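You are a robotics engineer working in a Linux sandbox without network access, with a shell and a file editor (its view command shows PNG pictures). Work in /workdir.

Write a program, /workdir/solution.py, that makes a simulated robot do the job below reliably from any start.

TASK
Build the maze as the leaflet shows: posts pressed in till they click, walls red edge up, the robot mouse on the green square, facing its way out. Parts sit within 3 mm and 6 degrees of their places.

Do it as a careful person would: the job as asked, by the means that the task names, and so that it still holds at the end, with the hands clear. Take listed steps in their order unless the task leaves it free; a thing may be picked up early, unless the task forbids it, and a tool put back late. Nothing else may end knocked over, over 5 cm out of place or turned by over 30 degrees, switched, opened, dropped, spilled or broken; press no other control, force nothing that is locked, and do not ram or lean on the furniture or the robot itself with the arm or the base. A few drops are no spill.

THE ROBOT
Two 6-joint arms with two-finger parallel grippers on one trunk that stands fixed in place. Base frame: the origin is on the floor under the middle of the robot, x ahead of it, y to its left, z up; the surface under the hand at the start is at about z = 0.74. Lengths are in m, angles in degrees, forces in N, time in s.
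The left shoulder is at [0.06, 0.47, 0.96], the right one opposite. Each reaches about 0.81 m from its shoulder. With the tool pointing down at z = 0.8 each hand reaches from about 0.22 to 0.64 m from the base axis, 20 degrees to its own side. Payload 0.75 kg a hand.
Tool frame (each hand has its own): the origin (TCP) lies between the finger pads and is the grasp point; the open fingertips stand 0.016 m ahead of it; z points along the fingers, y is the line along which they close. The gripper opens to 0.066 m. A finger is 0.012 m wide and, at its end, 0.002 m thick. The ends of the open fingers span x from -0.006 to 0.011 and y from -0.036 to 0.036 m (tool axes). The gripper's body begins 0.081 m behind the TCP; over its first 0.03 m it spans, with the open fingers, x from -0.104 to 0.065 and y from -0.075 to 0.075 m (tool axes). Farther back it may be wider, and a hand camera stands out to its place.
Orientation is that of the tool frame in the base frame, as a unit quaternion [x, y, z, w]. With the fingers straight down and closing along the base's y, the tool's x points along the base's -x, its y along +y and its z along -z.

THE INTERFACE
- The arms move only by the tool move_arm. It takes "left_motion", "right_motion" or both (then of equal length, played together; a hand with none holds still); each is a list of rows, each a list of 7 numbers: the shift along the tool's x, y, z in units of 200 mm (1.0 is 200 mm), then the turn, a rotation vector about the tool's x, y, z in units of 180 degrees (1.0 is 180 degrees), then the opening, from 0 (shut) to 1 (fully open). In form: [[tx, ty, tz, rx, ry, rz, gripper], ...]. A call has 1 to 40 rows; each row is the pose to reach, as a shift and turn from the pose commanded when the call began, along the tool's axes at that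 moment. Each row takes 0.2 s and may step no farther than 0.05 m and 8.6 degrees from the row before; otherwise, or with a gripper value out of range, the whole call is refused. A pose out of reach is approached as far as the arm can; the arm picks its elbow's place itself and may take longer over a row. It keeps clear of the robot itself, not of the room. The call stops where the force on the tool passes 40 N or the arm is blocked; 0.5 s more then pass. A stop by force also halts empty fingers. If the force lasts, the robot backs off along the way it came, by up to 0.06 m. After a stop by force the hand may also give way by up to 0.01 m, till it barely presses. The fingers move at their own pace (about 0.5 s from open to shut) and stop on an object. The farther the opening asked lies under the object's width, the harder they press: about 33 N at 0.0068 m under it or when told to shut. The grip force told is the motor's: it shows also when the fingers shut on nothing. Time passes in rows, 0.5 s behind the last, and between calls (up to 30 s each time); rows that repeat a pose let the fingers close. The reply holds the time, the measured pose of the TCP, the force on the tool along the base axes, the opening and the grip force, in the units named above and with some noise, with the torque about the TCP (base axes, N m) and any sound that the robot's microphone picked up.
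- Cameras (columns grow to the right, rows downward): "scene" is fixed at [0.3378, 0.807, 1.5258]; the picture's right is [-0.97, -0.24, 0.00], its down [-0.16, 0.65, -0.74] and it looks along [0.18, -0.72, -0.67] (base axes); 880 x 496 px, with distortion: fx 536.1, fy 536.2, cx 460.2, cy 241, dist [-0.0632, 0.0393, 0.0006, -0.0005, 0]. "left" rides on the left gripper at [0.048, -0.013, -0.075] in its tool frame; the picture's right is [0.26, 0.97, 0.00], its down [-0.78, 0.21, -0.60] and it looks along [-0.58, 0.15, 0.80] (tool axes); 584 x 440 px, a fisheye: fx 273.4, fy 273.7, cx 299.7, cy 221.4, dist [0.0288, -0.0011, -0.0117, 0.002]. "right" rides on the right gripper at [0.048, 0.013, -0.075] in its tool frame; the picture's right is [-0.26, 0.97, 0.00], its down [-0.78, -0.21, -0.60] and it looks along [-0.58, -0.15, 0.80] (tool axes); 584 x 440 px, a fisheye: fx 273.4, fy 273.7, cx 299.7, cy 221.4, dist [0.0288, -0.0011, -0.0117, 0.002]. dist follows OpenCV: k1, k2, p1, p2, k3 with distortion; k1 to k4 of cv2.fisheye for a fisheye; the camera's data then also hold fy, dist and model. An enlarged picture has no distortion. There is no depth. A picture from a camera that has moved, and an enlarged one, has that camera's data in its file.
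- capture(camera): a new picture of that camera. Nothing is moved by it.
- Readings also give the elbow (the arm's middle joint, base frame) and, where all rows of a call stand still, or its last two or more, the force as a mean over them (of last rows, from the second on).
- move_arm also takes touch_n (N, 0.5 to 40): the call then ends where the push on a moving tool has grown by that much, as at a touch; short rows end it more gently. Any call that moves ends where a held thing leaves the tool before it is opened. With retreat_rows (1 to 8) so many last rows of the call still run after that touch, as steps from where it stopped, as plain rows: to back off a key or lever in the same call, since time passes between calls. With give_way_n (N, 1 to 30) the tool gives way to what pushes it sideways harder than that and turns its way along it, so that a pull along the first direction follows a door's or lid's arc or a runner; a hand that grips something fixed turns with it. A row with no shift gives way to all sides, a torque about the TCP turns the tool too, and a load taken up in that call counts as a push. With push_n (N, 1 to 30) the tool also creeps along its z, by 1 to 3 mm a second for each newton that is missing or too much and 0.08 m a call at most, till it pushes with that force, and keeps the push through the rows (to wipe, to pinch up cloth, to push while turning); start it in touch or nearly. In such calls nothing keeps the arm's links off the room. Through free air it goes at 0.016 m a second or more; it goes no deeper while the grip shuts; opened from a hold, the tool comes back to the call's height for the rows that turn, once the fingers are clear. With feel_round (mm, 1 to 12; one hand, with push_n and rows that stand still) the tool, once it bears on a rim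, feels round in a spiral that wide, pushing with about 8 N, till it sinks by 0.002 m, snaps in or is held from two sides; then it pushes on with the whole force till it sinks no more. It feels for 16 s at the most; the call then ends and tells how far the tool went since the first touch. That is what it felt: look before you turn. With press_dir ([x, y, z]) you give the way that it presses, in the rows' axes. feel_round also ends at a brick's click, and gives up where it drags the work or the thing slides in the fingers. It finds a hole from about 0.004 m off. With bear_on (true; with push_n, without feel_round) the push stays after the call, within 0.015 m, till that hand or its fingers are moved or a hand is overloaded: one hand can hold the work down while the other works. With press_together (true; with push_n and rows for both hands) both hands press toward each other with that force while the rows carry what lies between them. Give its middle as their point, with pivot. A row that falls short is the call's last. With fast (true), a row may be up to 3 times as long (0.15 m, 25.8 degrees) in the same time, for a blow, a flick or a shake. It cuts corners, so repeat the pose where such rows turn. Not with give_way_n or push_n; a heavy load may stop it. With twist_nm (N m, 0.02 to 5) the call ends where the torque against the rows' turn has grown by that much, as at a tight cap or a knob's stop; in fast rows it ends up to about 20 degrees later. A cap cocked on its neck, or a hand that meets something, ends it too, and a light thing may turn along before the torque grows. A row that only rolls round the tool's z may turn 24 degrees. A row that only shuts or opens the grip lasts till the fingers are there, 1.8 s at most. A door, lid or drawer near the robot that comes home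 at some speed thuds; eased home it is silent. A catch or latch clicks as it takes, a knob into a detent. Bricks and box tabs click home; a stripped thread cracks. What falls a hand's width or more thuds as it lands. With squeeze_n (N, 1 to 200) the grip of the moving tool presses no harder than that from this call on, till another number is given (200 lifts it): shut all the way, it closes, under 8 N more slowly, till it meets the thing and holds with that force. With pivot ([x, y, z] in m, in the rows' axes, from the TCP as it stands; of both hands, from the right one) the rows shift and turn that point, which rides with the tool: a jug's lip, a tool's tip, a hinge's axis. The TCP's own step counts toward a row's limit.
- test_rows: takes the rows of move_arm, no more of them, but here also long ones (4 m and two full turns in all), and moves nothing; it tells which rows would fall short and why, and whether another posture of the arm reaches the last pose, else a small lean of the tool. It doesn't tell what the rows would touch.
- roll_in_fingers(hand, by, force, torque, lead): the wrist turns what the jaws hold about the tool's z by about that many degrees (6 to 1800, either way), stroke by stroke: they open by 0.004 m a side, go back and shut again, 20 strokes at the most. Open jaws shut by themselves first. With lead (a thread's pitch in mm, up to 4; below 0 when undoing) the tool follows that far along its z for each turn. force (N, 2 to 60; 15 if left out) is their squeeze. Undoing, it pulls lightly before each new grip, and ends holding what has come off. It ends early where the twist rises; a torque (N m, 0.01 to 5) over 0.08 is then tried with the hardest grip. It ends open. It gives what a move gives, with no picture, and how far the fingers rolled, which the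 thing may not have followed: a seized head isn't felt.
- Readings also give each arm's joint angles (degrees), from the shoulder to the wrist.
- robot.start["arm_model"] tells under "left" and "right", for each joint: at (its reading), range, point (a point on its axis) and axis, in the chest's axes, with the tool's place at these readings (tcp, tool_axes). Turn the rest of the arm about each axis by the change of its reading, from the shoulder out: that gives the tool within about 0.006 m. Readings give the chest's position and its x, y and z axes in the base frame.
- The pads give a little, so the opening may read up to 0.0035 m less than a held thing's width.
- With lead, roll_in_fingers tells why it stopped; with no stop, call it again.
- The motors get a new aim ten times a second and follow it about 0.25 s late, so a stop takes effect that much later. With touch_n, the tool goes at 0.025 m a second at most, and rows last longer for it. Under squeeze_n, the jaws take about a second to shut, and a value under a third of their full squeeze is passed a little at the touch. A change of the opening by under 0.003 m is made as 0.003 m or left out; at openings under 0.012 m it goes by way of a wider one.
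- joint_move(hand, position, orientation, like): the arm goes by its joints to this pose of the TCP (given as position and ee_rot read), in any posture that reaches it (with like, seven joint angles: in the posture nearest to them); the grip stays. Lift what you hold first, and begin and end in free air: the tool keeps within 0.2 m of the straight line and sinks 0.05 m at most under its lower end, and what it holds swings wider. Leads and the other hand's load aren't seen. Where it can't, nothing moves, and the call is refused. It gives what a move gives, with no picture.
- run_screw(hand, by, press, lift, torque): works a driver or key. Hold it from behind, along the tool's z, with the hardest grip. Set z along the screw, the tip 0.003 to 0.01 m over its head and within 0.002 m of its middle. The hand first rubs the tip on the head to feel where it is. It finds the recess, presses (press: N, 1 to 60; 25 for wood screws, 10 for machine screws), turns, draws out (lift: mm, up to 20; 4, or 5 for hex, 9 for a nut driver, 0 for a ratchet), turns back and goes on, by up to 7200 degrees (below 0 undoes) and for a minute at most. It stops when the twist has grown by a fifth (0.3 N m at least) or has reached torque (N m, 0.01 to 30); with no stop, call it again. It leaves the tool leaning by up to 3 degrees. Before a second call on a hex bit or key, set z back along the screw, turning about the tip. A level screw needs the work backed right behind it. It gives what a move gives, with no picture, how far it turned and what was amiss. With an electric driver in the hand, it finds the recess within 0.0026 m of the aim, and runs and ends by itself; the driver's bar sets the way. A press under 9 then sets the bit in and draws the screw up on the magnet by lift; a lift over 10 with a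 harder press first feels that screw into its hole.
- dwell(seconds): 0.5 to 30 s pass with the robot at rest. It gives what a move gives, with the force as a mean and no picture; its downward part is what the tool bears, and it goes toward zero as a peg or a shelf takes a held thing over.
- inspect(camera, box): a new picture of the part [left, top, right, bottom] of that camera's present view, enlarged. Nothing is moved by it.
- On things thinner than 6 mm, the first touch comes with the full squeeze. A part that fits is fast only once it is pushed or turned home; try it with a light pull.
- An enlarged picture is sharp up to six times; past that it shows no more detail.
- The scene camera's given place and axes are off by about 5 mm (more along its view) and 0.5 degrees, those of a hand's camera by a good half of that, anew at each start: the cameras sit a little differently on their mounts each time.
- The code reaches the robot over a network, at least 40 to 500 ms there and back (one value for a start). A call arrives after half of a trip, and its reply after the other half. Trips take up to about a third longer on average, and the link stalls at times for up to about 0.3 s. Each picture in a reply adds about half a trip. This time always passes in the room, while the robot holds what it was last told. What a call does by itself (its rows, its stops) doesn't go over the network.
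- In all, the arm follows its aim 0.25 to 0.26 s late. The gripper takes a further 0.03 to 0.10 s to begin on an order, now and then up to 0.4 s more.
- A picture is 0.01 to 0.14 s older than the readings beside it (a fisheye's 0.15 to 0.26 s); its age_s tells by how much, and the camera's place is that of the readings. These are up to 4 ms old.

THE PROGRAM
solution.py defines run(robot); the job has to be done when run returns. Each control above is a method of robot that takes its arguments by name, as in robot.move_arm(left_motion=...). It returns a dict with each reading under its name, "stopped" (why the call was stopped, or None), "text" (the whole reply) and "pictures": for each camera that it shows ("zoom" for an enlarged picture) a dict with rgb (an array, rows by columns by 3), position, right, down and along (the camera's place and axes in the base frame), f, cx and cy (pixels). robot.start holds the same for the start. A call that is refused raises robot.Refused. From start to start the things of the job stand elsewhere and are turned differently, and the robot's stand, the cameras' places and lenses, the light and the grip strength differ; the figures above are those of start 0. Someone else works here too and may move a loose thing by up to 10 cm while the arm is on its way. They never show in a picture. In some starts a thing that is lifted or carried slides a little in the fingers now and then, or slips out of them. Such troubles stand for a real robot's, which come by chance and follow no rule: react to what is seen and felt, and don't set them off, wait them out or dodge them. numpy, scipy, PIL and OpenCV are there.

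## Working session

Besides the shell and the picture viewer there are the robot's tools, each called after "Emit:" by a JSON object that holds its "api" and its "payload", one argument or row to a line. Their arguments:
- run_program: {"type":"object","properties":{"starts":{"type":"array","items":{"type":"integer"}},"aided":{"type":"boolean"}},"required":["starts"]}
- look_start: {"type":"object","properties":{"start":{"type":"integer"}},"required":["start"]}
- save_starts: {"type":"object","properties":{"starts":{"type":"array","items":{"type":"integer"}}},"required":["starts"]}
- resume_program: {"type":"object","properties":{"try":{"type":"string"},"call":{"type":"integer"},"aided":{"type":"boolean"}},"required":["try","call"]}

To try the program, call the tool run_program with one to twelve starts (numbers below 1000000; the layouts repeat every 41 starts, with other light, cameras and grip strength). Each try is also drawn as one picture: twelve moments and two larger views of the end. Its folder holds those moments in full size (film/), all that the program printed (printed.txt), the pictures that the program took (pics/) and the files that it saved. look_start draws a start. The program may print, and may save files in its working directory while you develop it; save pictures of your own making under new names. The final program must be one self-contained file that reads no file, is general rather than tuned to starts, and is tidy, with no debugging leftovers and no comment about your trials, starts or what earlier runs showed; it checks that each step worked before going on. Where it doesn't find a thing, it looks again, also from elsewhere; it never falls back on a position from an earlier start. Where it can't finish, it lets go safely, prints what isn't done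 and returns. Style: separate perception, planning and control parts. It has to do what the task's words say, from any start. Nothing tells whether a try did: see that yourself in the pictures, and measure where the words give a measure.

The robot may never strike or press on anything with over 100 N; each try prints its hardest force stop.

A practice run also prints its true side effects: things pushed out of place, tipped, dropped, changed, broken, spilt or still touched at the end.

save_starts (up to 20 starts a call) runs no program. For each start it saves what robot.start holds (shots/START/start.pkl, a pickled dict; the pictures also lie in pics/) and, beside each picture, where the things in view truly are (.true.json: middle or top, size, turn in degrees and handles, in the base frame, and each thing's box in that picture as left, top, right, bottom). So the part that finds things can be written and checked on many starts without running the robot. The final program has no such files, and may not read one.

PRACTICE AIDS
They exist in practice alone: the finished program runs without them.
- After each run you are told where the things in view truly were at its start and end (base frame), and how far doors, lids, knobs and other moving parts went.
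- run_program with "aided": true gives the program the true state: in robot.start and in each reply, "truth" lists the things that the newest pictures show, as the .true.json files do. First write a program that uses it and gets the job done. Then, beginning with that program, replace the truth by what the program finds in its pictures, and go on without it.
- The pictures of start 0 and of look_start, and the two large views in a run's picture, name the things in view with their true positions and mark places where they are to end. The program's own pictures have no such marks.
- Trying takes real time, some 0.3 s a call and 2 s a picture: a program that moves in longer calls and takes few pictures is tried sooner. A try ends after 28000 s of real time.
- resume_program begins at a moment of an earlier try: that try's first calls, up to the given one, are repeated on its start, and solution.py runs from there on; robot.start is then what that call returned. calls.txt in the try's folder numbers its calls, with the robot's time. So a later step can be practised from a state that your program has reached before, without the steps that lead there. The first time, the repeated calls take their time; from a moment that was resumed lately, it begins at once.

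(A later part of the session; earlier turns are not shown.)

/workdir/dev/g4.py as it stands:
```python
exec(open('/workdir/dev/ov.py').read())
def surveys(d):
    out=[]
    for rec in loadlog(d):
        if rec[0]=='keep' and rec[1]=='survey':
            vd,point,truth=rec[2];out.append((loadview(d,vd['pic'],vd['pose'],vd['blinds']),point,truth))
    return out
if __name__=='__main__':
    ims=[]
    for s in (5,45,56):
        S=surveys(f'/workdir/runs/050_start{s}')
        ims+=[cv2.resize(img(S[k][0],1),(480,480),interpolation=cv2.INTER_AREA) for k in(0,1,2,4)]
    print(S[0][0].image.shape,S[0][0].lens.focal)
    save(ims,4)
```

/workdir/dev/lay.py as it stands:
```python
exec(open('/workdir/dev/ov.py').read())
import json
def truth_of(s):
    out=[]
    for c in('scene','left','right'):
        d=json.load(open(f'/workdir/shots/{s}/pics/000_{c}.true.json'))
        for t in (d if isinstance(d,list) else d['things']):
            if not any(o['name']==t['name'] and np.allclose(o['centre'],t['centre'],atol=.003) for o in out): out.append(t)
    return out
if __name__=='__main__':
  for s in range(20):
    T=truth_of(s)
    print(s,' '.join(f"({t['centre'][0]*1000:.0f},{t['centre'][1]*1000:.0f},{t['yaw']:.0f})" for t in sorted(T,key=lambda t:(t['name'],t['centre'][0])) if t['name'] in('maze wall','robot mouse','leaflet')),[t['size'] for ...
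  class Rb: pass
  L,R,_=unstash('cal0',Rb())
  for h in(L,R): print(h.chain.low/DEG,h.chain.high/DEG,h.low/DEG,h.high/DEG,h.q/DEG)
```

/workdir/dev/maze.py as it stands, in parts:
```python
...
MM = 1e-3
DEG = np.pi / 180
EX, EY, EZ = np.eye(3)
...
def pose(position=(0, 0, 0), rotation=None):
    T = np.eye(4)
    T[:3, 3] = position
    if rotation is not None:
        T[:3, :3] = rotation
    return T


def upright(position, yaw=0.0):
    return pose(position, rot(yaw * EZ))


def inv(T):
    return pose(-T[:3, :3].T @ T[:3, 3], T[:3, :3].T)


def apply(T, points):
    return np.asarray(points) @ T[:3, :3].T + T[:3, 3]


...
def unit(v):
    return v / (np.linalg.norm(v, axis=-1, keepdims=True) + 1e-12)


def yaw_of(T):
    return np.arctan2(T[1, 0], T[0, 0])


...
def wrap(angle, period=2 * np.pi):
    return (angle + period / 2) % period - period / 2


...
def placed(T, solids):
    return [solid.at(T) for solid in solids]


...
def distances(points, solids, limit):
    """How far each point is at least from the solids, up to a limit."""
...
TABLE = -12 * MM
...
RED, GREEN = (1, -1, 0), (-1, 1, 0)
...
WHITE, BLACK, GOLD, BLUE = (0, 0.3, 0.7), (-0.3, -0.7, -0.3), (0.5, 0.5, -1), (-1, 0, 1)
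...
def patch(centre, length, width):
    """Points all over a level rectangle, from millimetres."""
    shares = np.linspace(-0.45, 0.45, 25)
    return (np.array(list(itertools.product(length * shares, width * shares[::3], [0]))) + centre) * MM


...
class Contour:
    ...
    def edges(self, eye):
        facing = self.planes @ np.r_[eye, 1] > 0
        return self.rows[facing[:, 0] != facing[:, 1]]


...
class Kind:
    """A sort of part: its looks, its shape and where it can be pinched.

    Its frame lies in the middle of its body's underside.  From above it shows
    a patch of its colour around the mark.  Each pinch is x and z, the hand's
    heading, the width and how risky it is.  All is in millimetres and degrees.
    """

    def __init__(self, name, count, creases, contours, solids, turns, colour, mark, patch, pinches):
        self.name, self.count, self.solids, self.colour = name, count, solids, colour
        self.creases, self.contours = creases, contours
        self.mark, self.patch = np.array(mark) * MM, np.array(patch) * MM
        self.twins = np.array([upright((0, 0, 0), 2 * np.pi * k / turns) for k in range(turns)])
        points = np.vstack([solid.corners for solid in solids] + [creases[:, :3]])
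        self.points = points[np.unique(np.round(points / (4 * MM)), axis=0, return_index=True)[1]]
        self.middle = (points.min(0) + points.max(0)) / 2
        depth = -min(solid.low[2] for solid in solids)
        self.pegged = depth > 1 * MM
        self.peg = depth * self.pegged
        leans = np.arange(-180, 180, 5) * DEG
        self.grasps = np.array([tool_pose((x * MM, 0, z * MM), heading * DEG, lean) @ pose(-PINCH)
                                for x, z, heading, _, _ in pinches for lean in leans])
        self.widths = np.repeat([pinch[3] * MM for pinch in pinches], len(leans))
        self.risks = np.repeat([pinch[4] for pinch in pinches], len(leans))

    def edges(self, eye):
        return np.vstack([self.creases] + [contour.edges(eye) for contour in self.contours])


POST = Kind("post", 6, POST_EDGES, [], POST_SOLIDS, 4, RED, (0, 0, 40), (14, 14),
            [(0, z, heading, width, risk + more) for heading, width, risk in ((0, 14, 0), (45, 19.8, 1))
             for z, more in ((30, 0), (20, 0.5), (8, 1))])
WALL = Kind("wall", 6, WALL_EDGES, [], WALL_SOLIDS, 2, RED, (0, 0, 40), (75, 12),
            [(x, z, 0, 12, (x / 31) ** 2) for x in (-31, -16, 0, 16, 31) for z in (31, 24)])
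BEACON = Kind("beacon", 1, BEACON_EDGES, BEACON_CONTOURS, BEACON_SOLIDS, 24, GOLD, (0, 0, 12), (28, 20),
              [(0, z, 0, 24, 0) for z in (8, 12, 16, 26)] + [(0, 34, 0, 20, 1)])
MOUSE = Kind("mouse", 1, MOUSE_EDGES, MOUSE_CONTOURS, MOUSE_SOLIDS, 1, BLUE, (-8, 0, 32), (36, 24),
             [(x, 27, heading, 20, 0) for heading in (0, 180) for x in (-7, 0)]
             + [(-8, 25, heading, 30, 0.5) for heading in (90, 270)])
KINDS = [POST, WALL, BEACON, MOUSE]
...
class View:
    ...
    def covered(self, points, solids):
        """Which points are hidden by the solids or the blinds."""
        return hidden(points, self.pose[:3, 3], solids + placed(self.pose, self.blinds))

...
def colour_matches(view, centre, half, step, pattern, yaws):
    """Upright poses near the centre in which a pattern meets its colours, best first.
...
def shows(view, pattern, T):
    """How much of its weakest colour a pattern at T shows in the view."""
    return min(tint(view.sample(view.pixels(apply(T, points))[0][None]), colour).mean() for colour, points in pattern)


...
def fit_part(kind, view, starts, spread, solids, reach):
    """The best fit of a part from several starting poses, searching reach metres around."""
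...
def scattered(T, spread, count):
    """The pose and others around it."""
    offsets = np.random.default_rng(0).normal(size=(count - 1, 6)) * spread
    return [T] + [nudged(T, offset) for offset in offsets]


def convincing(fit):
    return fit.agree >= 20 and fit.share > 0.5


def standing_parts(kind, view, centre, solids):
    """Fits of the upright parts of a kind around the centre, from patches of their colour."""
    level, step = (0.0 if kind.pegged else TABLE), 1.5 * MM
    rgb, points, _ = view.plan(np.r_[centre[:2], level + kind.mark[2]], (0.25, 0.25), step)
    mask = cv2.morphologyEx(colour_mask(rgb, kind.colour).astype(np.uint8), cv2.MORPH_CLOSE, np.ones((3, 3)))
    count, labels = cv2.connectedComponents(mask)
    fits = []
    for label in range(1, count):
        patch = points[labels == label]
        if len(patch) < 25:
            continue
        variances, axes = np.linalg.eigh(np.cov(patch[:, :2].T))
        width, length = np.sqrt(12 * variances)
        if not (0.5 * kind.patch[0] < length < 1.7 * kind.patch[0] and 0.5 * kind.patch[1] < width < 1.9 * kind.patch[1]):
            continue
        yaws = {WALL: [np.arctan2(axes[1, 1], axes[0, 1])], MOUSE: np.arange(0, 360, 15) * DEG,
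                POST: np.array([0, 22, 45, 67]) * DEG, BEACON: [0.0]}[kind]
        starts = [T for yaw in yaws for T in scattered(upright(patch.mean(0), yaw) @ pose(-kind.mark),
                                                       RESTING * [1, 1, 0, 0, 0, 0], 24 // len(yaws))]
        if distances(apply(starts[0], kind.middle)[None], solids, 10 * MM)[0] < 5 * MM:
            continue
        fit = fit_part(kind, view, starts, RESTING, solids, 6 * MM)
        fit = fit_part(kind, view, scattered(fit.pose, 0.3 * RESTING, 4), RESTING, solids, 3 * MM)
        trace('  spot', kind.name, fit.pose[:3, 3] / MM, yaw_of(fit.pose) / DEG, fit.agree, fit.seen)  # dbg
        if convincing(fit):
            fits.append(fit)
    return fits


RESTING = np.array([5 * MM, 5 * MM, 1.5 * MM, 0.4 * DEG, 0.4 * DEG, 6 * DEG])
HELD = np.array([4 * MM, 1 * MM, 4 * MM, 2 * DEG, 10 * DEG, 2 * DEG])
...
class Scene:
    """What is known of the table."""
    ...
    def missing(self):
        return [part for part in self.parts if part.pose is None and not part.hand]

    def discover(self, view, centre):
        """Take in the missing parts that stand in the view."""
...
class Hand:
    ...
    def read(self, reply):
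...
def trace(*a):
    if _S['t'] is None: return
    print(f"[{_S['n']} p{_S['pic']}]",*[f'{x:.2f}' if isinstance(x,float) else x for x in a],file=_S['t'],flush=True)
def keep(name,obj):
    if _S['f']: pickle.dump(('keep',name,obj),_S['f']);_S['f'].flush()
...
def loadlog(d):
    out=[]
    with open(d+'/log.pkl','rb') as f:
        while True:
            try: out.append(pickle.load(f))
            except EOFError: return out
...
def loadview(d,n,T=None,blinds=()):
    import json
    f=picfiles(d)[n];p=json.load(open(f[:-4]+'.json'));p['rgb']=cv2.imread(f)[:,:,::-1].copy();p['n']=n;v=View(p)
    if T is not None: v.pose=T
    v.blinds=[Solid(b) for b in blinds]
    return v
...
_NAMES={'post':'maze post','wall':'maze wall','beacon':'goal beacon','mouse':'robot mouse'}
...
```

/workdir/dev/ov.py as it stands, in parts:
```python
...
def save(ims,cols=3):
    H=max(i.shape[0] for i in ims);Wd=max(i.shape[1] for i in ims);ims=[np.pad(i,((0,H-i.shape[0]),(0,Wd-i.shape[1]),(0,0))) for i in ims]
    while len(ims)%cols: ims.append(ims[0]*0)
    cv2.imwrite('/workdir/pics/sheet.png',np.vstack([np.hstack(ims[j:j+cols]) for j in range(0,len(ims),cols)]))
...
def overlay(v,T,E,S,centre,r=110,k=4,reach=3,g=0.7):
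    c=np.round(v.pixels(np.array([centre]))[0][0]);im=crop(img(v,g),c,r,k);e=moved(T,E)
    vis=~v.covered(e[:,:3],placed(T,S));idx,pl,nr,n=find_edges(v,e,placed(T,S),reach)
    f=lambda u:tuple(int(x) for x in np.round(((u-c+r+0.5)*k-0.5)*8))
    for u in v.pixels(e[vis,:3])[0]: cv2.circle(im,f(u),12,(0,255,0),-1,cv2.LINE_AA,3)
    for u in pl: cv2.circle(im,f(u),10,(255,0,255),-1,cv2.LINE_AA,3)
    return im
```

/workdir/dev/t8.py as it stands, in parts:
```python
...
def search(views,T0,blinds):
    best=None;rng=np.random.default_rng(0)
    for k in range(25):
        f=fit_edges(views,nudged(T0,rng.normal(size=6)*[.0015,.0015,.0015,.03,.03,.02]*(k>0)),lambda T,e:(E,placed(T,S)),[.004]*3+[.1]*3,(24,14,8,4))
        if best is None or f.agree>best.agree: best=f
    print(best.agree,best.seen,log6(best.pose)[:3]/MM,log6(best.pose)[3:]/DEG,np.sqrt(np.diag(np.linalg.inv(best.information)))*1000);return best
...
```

View /workdir/pics/sheet.png

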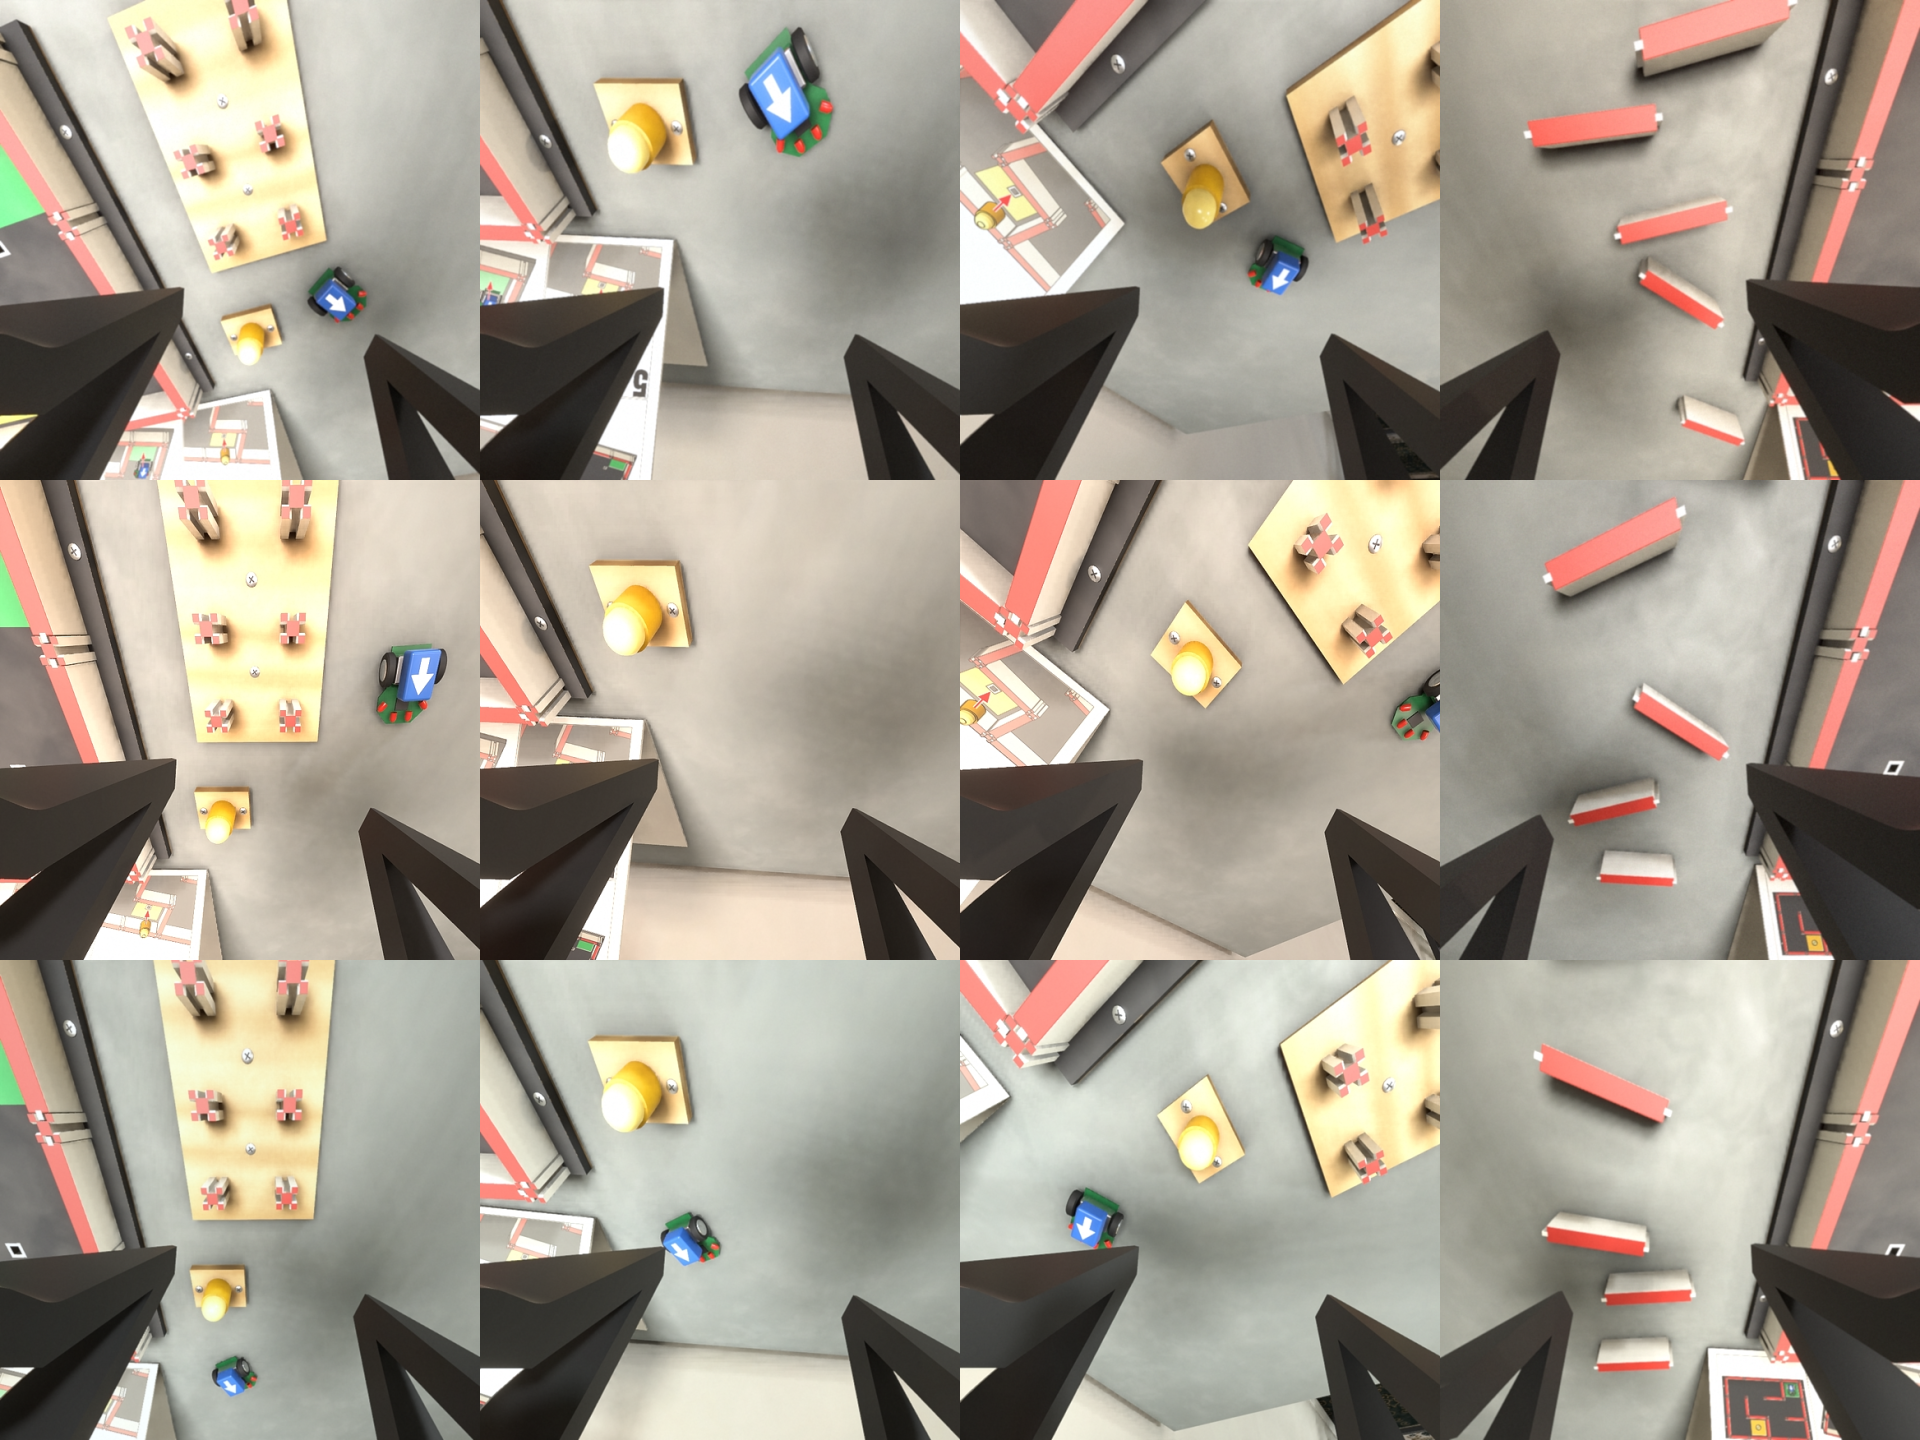

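```bash
cd /workdir; python3 - <<'E'
p='src/10_kit.py';s=open(p).read()
s=s.replace('''    Its frame lies in the middle of its body's underside.  From above it shows
    a patch of its colour around the mark.  Each pinch is x and z, the hand's
    heading, the width and how risky it is.  All is in millimetres and degrees.
''','''    Its frame lies in the middle of its body's underside.  The pattern is what
    it shows from above.  Each pinch is x and z, the hand's heading, the width
    and how risky it is, in millimetres and degrees.
''')
s=s.replace('''turns, colour, mark, patch, pinches):
        self.name, self.count, self.solids, self.colour = name, count, solids, colour''','''turns, pattern, pinches):
        self.name, self.count, self.solids, self.pattern = name, count, solids, pattern''')
s=s.replace("        self.mark, self.patch = np.array(mark) * MM, np.array(patch) * MM\n","")
s=s.replace("4, RED, (0, 0, 40), (14, 14),","4, [(RED, patch((0, 0, 40), 12, 12))],")
s=s.replace("2, RED, (0, 0, 40), (75, 12),","2, [(RED, patch((0, 0, 40), 75, 12))],")
s=s.replace("24, GOLD, (0, 0, 12), (28, 20),","24, [(GOLD, patch((0, 0, 14), 20, 20))],")
s=s.replace("1, BLUE, (-8, 0, 32), (36, 24),","1, [(BLUE, patch((-8, 0, 29), 30, 20))],")
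open(p,'w').write(s)

p='src/25_finders.py';s=open(p).read()
a=s.index('def standing_parts');b=s.index('RESTING = ')
s=s[:a]+'''def standing_parts(kind, view, centre, solids):
    """Fits of the upright parts of a kind around the centre that the solids do not account for."""
    period = 360 // len(kind.twins)
    yaws = np.arange(0, period, 5 if kind is WALL else 15) * DEG
    mark = kind.pattern[0][1].mean(0)
    centre = np.r_[centre[:2], 0.0 if kind.pegged else TABLE]
    pattern = [(colour, points - mark * [1, 1, 0]) for colour, points in kind.pattern]
    matches, fits, failures = colour_matches(view, centre, 0.25, 1.5 * MM, pattern, yaws), [], 0
    for match in matches:
        spot = apply(match, mark[2] * EZ)
        behind = spot + 12 * MM * unit(spot - view.pose[:3, 3])
        if view.covered(behind[None], solids)[0] or distances(spot[None], solids, 10 * MM)[0] < 5 * MM:
            continue
        turns = [0] if kind is WALL else yaws
        starts = [T for turn in turns for T in scattered(match @ upright((0, 0, 0), turn) @ pose(-mark * [1, 1, 0]),
                                                         RESTING * [.6, .6, 0, 0, 0, 0], max(12 // len(turns), 3))]
        fit = fit_part(kind, view, starts, RESTING, solids, 5 * MM)
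        fit = fit_part(kind, view, scattered(fit.pose, 0.3 * RESTING, 4), RESTING, solids, 3 * MM)
        keep('spot', (kind.name, fit.pose, fit.agree, fit.seen, shows(view, kind.pattern, fit.pose)))  # dbg
        if convincing(fit):
            fits.append(fit)
            solids = solids + placed(fit.pose, kind.solids)
        else:
            failures += 1
        if failures > 4 or len(fits) == kind.count:
            break
    return fits


'''+s[b:]
open(p,'w').write(s)
E
python3 dev/build.py dev; cat > dev/g5.py <<'E'
__name__='x';exec(open('/workdir/dev/g4.py').read())
import maze,time,json
log=[]
maze.keep=lambda n,o:log.append(o)
def truth(s):
    exec(open('/workdir/dev/lay.py').read().split("if __name__")[0].split('\n',1)[1],globals());return truth_of(s)
good={k.name:[] for k in KINDS};bad={k.name:[] for k in KINDS}
class Rb: pass
for s in [2, 5, 44, 45, 48, 56, 60, 87, 89, 96, 13, 47][int(sys.argv[1])::2]:
    r=Rb();r.truth=truth(s);t=time.time();cnt=[]
    for n,(v,point,_) in enumerate(surveys(f'/workdir/runs/050_start{s}')):
        sc=Scene();log.clear();sc.discover(v,point);cnt.append(14-len(sc.missing()))
        for name,T,ag,seen,sh in log:
            kind=next(k for k in KINDS if k.name==name)
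            c=[t for t in r.truth if t['name']==maze._NAMES[name]];m=apply(T,kind.middle)+[0.56,0,0.752];tt=min(c,key=lambda t:np.linalg.norm(t['centre']-m))
            d=np.linalg.norm(tt['centre']-m)/MM;dy=wrap(tt['yaw']*DEG+(name=='mouse')*90*DEG-yaw_of(T),2*np.pi/len(kind.twins))/DEG*(name!='beacon')
            (good if d<7 and abs(dy)<8 else bad)[name].append((round(ag/max(seen,1),2),ag,round(float(sh),2),round(d,1),round(dy),s,n))
    print(s,cnt,round(time.time()-t))
for k in good:
    print(k,'good',len(good[k]),'worst',sorted(good[k])[:7],'median',np.median([g[0] for g in good[k]]),'min shows',min(g[2] for g in good[k]),'max err',max(g[3] for g in good[k]));print('   bad',len(bad[k]),sorted(bad[k])[::-1][:7])
E
cd dev; (python3 g5.py 0 > o0.txt &) ; python3 g5.py 1 > o1.txt; sleep 15; cat o0.txt o1.txt | sed 's/np.float64//g'
```

```text
2 [9, 2, 4, 3, 4, 5] 20
44 [8, 3, 4, 2, 4, 4] 19
48 [7, 1, 4, 4, 6, 3] 24
60 [9, 2, 4, 3, 5, 4] 18
89 [7, 1, 5, 3, 4, 3] 21
13 [8, 2, 3, 3, 5, 4] 22
post good 48 worst [(0.79, 145, 0.59, (0.7), 0, 44, 2), (0.81, 148, 0.6, (1.4), 0, 48, 2), (0.81, 149, 0.68, (0.8), 0, 60, 2), (0.81, 150, 0.67, (0.9), -1, 89, 2), (0.86, 148, 0.61, (2.1), 1, 13, 0), (0.86, 148, 0.62, (1.6), 0, 48, 0), (0.88, 152, 0.61, (2.0), 0, 44, 0)] median 0.94 min shows 0.55 max err 2.1
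   bad 128 [(0.54, 110, 0.9, (585.6), -20, 48, 4), (0.53, 76, 0.18, (161.2), -3, 89, 2), (0.52, 96, 0.81, (590.0), 5, 48, 4), (0.52, 95, 0.14, (155.6), -3, 44, 1), (0.5, 96, 0.43, (571.1), -13, 44, 4), (0.49, 99, 0.89, (584.3), -21, 89, 4), (0.49, 94, 0.81, (588.5), 9, 89, 5)]
wall good 63 worst [(0.78, 40, 0.96, (4.6), 0, 44, 5), (0.8, 37, 0.79, (1.6), 0, 48, 5), (0.84, 76, 0.95, (1.0), 0, 13, 4), (0.85, 87, 0.95, (0.8), 0, 60, 4), (0.86, 67, 0.94, (1.8), 0, 44, 4), (0.86, 67, 0.96, (2.1), 0, 13, 4), (0.86, 67, 0.96, (2.2), 0, 2, 4)] median 0.94 min shows 0.56 max err 4.6
   bad 159 [(0.63, 22, 0.66, (24.2), 0, 13, 5), (0.62, 34, 0.27, (133.4), 77, 48, 3), (0.53, 45, 0.55, (148.2), 7, 89, 3), (0.53, 31, 0.12, (571.8), -7, 60, 0), (0.53, 30, 0.09, (527.3), 19, 2, 0), (0.52, 29, 0.11, (577.6), 7, 89, 0), (0.49, 35, 0.36, (124.1), 86, 89, 3)]
beacon good 16 worst [(0.8, 148, 0.62, (0.9), 0, 48, 0), (0.85, 156, 0.58, (0.7), 0, 60, 0), (0.85, 156, 0.58, (1.9), 0, 44, 0), (0.86, 157, 0.55, (1.2), 0, 13, 0), (0.86, 169, 0.54, (3.6), 0, 48, 2), (0.91, 168, 0.41, (1.9), 0, 2, 2), (0.91, 168, 0.5, (1.2), 0, 60, 1)] median 0.9299999999999999 min shows 0.41 max err 3.6
   bad 20 [(0.54, 101, 0.35, (551.2), 0, 48, 3), (0.5, 91, 0.24, (502.7), 0, 89, 4), (0.49, 90, 0.27, (502.8), 0, 48, 4), (0.49, 65, 0.23, (197.6), 0, 13, 2), (0.46, 82, 0.29, (165.4), 0, 13, 2), (0.43, 80, 0.13, (62.3), 0, 89, 0), (0.42, 76, 0.52, (7.7), 0, 89, 0)]
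mouse good 14 worst [(0.77, 171, 0.7, (3.4), 1, 2, 2), (0.81, 183, 0.67, (2.6), 0, 44, 2), (0.82, 188, 0.72, (1.3), 1, 13, 2), (0.84, 194, 0.71, (2.8), 0, 13, 1), (0.85, 159, 0.5, (4.4), 0, 60, 2), (0.85, 186, 0.68, (3.0), 0, 13, 0), (0.85, 190, 0.68, (3.5), 0, 2, 0)] median 0.86 min shows 0.5 max err 4.4
   bad 4 [(0.42, 96, 0.71, (11.2), 109, 89, 0), (0.39, 83, 0.76, (6.0), 88, 89, 1), (0.38, 87, 0.74, (12.1), 109, 48, 0), (0.33, 71, 0.78, (6.2), 89, 48, 1)]
5 [9, 2, 4, 2, 5, 5] 24
45 [8, 1, 3, 2, 4, 5] 20
56 [8, 1, 3, 3, 4, 5] 23
87 [7, 2, 4, 1, 5, 5] 24
96 [8, 1, 3, 2, 4, 5] 19
47 [8, 2, 4, 2, 5, 4] 20
post good 47 worst [(0.79, 146, 0.59, (1.0), 0, 45, 2), (0.8, 147, 0.61, (1.5), -1, 47, 2), (0.83, 143, 0.52, (2.1), 0, 5, 0), (0.83, 152, 0.6, (1.9), -1, 56, 2), (0.85, 148, 0.67, (2.2), 0, 87, 0), (0.86, 128, 0.6, (0.5), 0, 56, 0), (0.86, 160, 0.55, (1.7), 0, 5, 0)] median 0.95 min shows 0.41 max err 2.8
   bad 141 [(0.52, 87, 0.86, (589.5), 10, 56, 5), (0.51, 93, 0.22, (204.6), 30, 45, 2), (0.5, 75, 0.8, (555.3), 32, 5, 3), (0.49, 76, 0.85, (552.8), 32, 87, 3), (0.48, 89, 0.87, (538.0), -6, 47, 5), (0.48, 89, 0.79, (543.9), -4, 96, 5), (0.47, 88, 0.81, (622.1), -23, 96, 4)]
wall good 64 worst [(0.68, 39, 0.61, (2.0), 1, 45, 5), (0.78, 75, 0.88, (0.9), 0, 96, 5), (0.83, 67, 0.93, (1.4), 0, 45, 4), (0.84, 61, 0.86, (1.5), 0, 5, 5), (0.85, 69, 0.88, (2.2), 0, 87, 5), (0.85, 85, 0.87, (1.0), 0, 45, 5), (0.86, 59, 0.62, (0.9), 0, 47, 4)] median 0.91 min shows 0.59 max err 2.9
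   bad 151 [(0.64, 9, 0.29, (330.3), -8, 5, 1), (0.59, 33, 0.78, (11.1), 0, 56, 5), (0.57, 26, 0.33, (155.5), 75, 56, 3), (0.55, 27, 0.35, (328.6), -7, 87, 0), (0.55, 27, 0.26, (328.7), -7, 5, 0), (0.5, 27, 0.08, (567.1), -26, 87, 0), (0.47, 24, 0.2, (475.1), -14, 47, 2)]
beacon good 15 worst [(0.22, 44, 0.45, (3.3), 0, 56, 2), (0.83, 152, 0.47, (1.4), 0, 96, 0), (0.83, 154, 0.57, (2.8), 0, 5, 0), (0.86, 158, 0.54, (1.3), 0, 47, 0), (0.87, 159, 0.33, (2.5), 0, 87, 2), (0.89, 164, 0.49, (2.4), 0, 5, 1), (0.9, 164, 0.45, (2.3), 0, 5, 2)] median 0.9 min shows 0.33 max err 3.3
   bad 26 [(0.5, 70, 0.33, (151.6), 0, 47, 2), (0.48, 87, 0.4, (93.5), 0, 56, 2), (0.45, 84, 0.11, (85.9), 0, 87, 0), (0.44, 81, 0.52, (7.1), 0, 87, 0), (0.41, 13, 0.21, (182.3), 0, 56, 0), (0.38, 71, 0.38, (87.9), 0, 96, 2), (0.38, 64, 0.38, (75.4), 0, 45, 2)]
mouse good 14 worst [(0.73, 173, 0.72, (2.4), 0, 87, 1), (0.76, 176, 0.7, (2.6), 0, 5, 1), (0.78, 179, 0.72, (2.5), 0, 47, 1), (0.84, 160, 0.73, (5.1), 0, 56, 2), (0.85, 192, 0.7, (3.1), 1, 87, 2), (0.86, 191, 0.74, (3.2), 1, 5, 2), (0.86, 194, 0.77, (1.2), -1, 56, 0)] median 0.86 min shows 0.61 max err 5.1
   bad 4 [(0.36, 79, 0.64, (19.7), -139, 96, 1), (0.33, 78, 0.71, (19.7), -137, 56, 1), (0.33, 59, 0.27, (16.3), 91, 45, 2), (0.32, 53, 0.32, (20.7), 89, 45, 2)]
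```

```bash
cd /workdir/dev; cat > g6.py <<'E'
__name__='x';exec(open('/workdir/dev/g4.py').read())
import json
exec(open('/workdir/dev/lay.py').read().split("if __name__")[0].split('\n',1)[1])
import maze
for kind in (MOUSE,BEACON):
  o=[]
  for s in [2, 5, 44, 45, 48, 56, 60, 87, 89, 96, 13, 47]:
    t=[t for t in truth_of(s) if t['name']==maze._NAMES[kind.name]][0]
    T=upright(np.array(t['centre'])-[.56,0,.752],t['yaw']*DEG+90*DEG)@pose(-kind.middle)
    mark=kind.pattern[0][1].mean(0)
    for n,(v,point,_) in enumerate(surveys(f'/workdir/runs/050_start{s}')[:3]):
        centre=np.r_[point[:2],0.0 if kind.pegged else TABLE]
        M=colour_matches(v,centre,0.25,1.5*MM,[(c,p-mark*[1,1,0]) for c,p in kind.pattern],np.arange(0,360//len(kind.twins),15)*DEG)
        d=[(m[:2,3]-apply(T,mark)[:2])/MM for m in M]
        if not d: continue
        k=np.argmin(np.linalg.norm(d,axis=1))
        if np.linalg.norm(d[k])<25: o.append(f'{s}/{n}:#{k} {d[k][0]:.0f},{d[k][1]:.0f}')
  print(kind.name,' | '.join(o))
E
python3 g6.py
```

```text
mouse 2/0:#0 -12,-3 | 2/1:#0 -7,1 | 2/2:#0 -11,-4 | 5/0:#0 -2,2 | 5/1:#0 -1,2 | 5/2:#0 0,2 | 44/0:#0 -11,1 | 44/1:#0 -7,1 | 44/2:#0 -4,1 | 45/0:#0 0,1 | 45/2:#1 9,-8 | 48/0:#0 -9,4 | 48/1:#0 -7,6 | 48/2:#0 -2,-0 | 56/0:#0 -12,-2 | 56/1:#0 -9,4 | 56/2:#0 -5,-4 | 60/0:#0 -10,-1 | 60/1:#0 -3,1 | 60/2:#0 -6,-1 | 87/0:#0 -2,2 | 87/1:#0 -1,2 | 87/2:#0 0,2 | 89/0:#0 -9,5 | 89/1:#0 -7,6 | 89/2:#0 -5,2 | 96/0:#0 -11,-1 | 96/1:#0 -6,6 | 96/2:#0 -10,-4 | 13/0:#0 -8,-1 | 13/1:#0 -1,-0 | 13/2:#0 -9,-4 | 47/0:#0 -2,0 | 47/1:#0 -1,1 | 47/2:#0 0,0
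beacon 2/0:#1 1,-0 | 2/1:#0 -2,2 | 2/2:#0 8,9 | 5/0:#2 -5,1 | 5/1:#1 -5,5 | 5/2:#0 10,10 | 44/0:#1 -3,3 | 44/1:#1 -3,5 | 44/2:#0 4,3 | 45/0:#1 -3,1 | 45/1:#0 -3,5 | 45/2:#0 -10,1 | 48/0:#1 -3,3 | 48/1:#0 -2,5 | 48/2:#0 4,1 | 56/0:#1 -3,1 | 56/1:#0 -3,5 | 56/2:#1 -10,-2 | 60/0:#1 1,-0 | 60/1:#0 -2,2 | 60/2:#0 4,3 | 87/0:#2 12,-5 | 87/1:#1 -2,0 | 87/2:#1 11,10 | 89/0:#1 13,-5 | 89/1:#0 -0,0 | 89/2:#0 4,1 | 96/0:#1 -2,1 | 96/1:#0 -2,3 | 96/2:#0 10,9 | 13/0:#1 -0,-0 | 13/1:#0 -2,3 | 13/2:#0 10,9 | 47/0:#1 -3,1 | 47/1:#0 -2,2 | 47/2:#1 -2,-0
```

```bash
cd /workdir/dev; cat > g7.py <<'E'
import sys,re,glob,numpy as np,collections
D=collections.defaultdict(list)
for d in sorted(glob.glob(f'/workdir/runs/{int(sys.argv[1]):03d}_*')):
    if d.endswith('047_start5'): continue
    kind=phase=None
    for l in open(d+'/trace.txt'):
        m=re.search(r'== (TAKE|PUT|HANDOVER) (\w+)',l)
        if m:
            phase=m[1]
            if phase!='HANDOVER': kind=m[2]
        m=re.search(r'(locate \w+|examine) (\d+) (\d+)',l)
        if m and kind: D[(kind,phase,m[1].split()[0])].append((int(m[2])/max(1,int(m[3])),int(m[2])))
for k,v in sorted(D.items()):
    v=np.array(v);print(k,len(v),'share',np.round(np.sort(v[:,0])[:5],2),'med',round(np.median(v[:,0]),2),'min agree',v[:,1].min())
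E
python3 g7.py 47
```

```text
('beacon', 'HANDOVER', 'examine') 10 share [0.79 0.81 0.83 0.83 0.84] med 0.85 min agree 115.0
('beacon', 'HANDOVER', 'locate') 5 share [0.82 0.82 0.83 0.84 0.84] med 0.83 min agree 142.0
('beacon', 'PUT', 'examine') 5 share [0.78 0.8  0.81 0.88 0.89] med 0.81 min agree 122.0
('beacon', 'PUT', 'locate') 5 share [0.64 0.66 0.69 0.73 0.74] med 0.69 min agree 116.0
('beacon', 'TAKE', 'examine') 5 share [0.74 0.75 0.77 0.78 0.78] med 0.77 min agree 119.0
('beacon', 'TAKE', 'locate') 5 share [0.8  0.81 0.83 0.83 0.85] med 0.83 min agree 142.0
('mouse', 'PUT', 'examine') 8 share [0.35 0.52 0.54 0.71 0.74] med 0.72 min agree 38.0
('mouse', 'PUT', 'locate') 6 share [0.1  0.56 0.7  0.75 0.76] med 0.73 min agree 20.0
('mouse', 'TAKE', 'examine') 6 share [0.49 0.81 0.85 0.9  0.9 ] med 0.87 min agree 77.0
('mouse', 'TAKE', 'locate') 6 share [0.52 0.74 0.76 0.89 0.89] med 0.83 min agree 110.0
('post', 'PUT', 'examine') 47 share [0.76 0.79 0.82 0.83 0.84] med 0.87 min agree 128.0
('post', 'PUT', 'locate') 35 share [0.83 0.83 0.84 0.85 0.86] med 0.91 min agree 148.0
('post', 'TAKE', 'examine') 35 share [0.75 0.78 0.79 0.8  0.82] med 0.86 min agree 134.0
('post', 'TAKE', 'locate') 35 share [0.81 0.81 0.83 0.84 0.84] med 0.9 min agree 145.0
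('wall', 'PUT', 'examine') 49 share [0.78 0.79 0.8  0.81 0.82] med 0.89 min agree 51.0
('wall', 'PUT', 'locate') 37 share [0.81 0.83 0.84 0.84 0.85] med 0.94 min agree 47.0
('wall', 'TAKE', 'examine') 37 share [0.78 0.84 0.85 0.85 0.85] med 0.9 min agree 50.0
('wall', 'TAKE', 'locate') 37 share [0.83 0.85 0.86 0.87 0.87] med 0.92 min agree 71.0
```

```bash
cd /workdir/dev; cat > g8.py <<'E'
exec(open('/workdir/dev/ov.py').read())
import maze
def cases(name,runs):
    for d in runs:
        for rec in loadlog(d):
            if rec[0]=='keep' and rec[1] in('locate','held') and rec[2][1]==name:
                vd,_,a,b=rec[2];v=loadview(d,vd['pic'],vd['pose'],vd['blinds'])
                if '/047_' in d: v.blinds=placed(inv(v.pose),v.blinds)
                yield d.split('/')[-1],rec[1],v,a,b
if __name__=='__main__':
    ims=[];R=[f'/workdir/runs/047_start{s}' for s in(1,3,4,6)]
    for kind in(MOUSE,BEACON):
      for d,what,v,a,b in cases(kind.name,R):
        if what=='locate' and np.abs(b[:2,3]).max()<0.14 and b[2,3]<0.01:
            S=Scene().solids()
            f=fit_part(kind,v,[b],RESTING,S,2*MM);print(d,what,f.agree,f.seen)
            ims.append(overlay(v,f.pose,kind.edges(apply(inv(f.pose),v.pose[:3,3])),kind.solids,apply(b,kind.middle),r=200,k=1,g=0.8))
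    save(ims,4)
E
python3 g8.py
```

```text
047_start1 locate 171 227
047_start3 locate 116 209
047_start4 locate 161 230
047_start6 locate 160 228
047_start1 locate 129 178
047_start3 locate 137 180
047_start4 locate 119 181
047_start6 locate 118 182
```

View /workdir/pics/sheet.png

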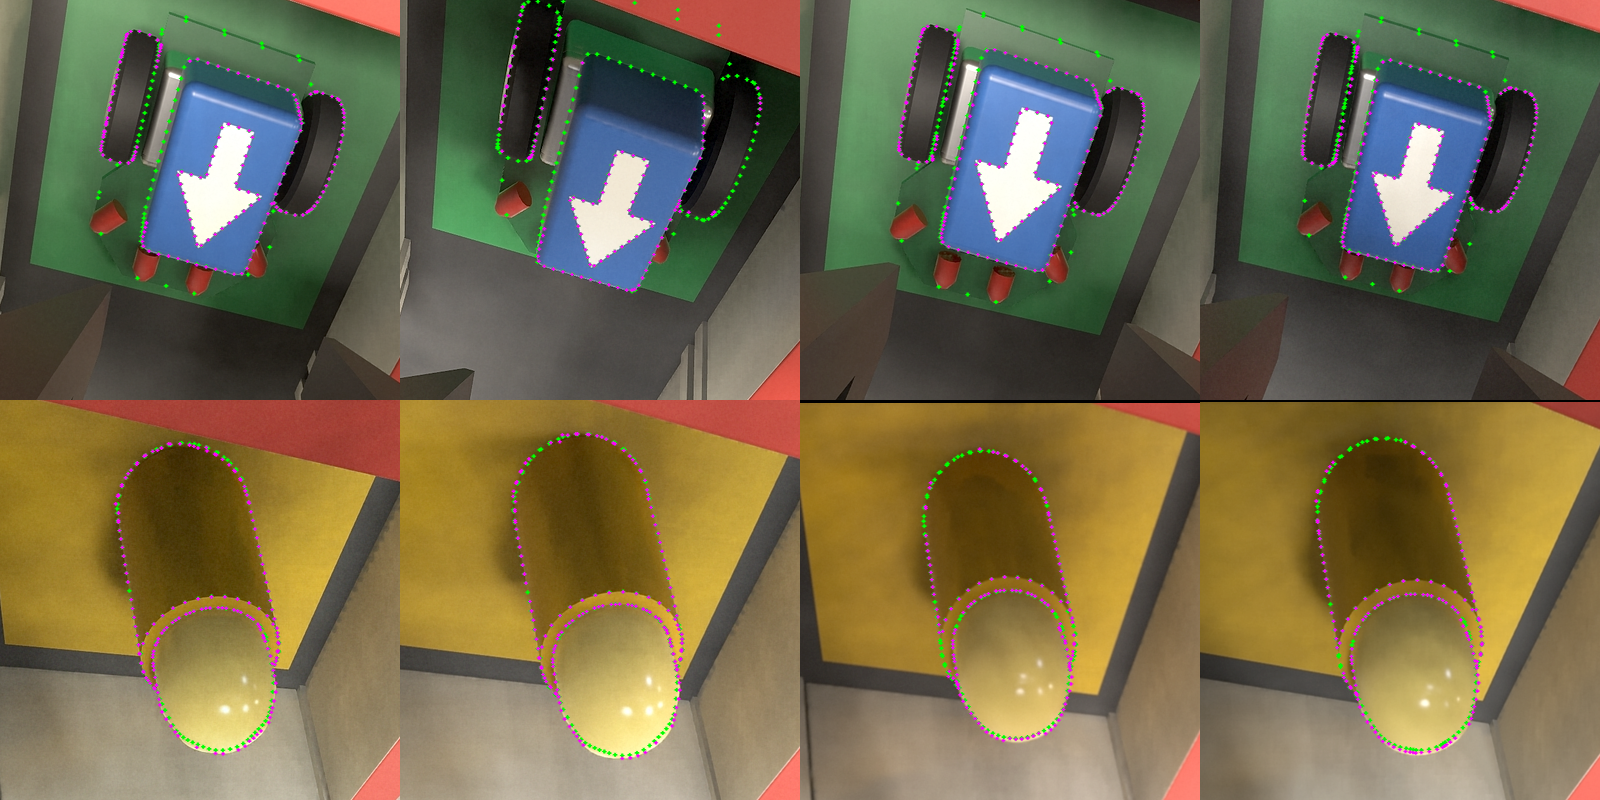

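```bash
cd /workdir; for s in 1 3 4 6; do grep -A400 "== PUT" runs/047_start$s/trace.txt | awk '/== PUT/{g=($0~/goal/)} /== TAKE/{g=0} g&&/locate/{print}' ; done | python3 -c "
import sys,re,numpy as np,collections
D=collections.defaultdict(list)
for l in sys.stdin:
    m=re.search(r'locate (\w+) (\d+) (\d+) \[(.*?)\] moved \[(.*?)\]',l);D[m[1]].append(np.array(m[5].split(),float))
np.set_printoptions(precision=1,suppress=True)
for k,v in D.items(): v=np.array(v);print(k,len(v),'min',v.min(0),'max',v.max(0))
"; grep -h "TEXT" runs/047_start1/trace.txt | cut -d' ' -f3- | sort | uniq -c; grep -h -B1 -A1 "snap" runs/047_start*/trace.txt | grep -v TEXT | grep -v "^--" | awk '{print $3,$4}' | sort | uniq -c; grep -rh "TEXT" runs/0[0-4]*/trace.txt | grep -v "None" | cut -d' ' -f3- | cut -c1-250 | sort | uniq -c | sort -rn | head
```

```text
post 24 min [-0.8 -0.5  1.6 -0.1 -0.4 -2. ] max [0.3 1.4 2.9 0.1 0.1 1.9]
wall 24 min [-0.6 -0.6 -0.8 -0.4 -0.  -0.8] max [0.8 0.8 0.5 0.3 0.3 0.6]
beacon 4 min [-0.3 -0.1  0.3  0.1 -0.9 -1.2] max [ 0.6  0.2  0.9  0.3 -0.4  4. ]
mouse 4 min [ 0.4 -1.7 -0.9 -0.2  0.2 -2.2] max [ 0.8  0.3 -0.2  0.1  0.5 -0.3]
      6 TEXT move_arm None ['heard: snap']
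     26 push 11
     19 push 16
      4 push 21
     11 push 6
      1 TEXT move_arm stopped in row 3 (left hand): the force on the tool passed its limit at 65 N (the readings are from after the stop); the commanded pose is now the measured one ['stops so far: 1, the hardest at 65 N', 'stopped in row 3 (left hand): the 
      1 TEXT move_arm stopped in row 3 (left hand): the force on the tool passed its limit at 46 N (the readings are from after the stop); the commanded pose is now the measured one ['stops so far: 1, the hardest at 46 N', 'stopped in row 3 (left hand): the 
      1 TEXT move_arm stopped in row 3 (left hand): it sank and bears again, or is held from two sides; the commanded pose is now the measured one ['the left tool went since the first touch: [-0.0074, 0.011, -0.0237]', 'stopped in row 3 (left hand): it sank 
      1 TEXT move_arm stopped in row 3 (left hand): it sank and bears again, or is held from two sides; the commanded pose is now the measured one ['the left tool went since the first touch: [-0.0036, 0.0026, -0.0063]', 'stopped in row 3 (left hand): it sank
      1 TEXT move_arm stopped in row 3 (left hand): it sank and bears again, or is held from two sides; the commanded pose is now the measured one ['the left tool went since the first touch: [-0.0025, 0.001, -0.0083]', 'stopped in row 3 (left hand): it sank 
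```

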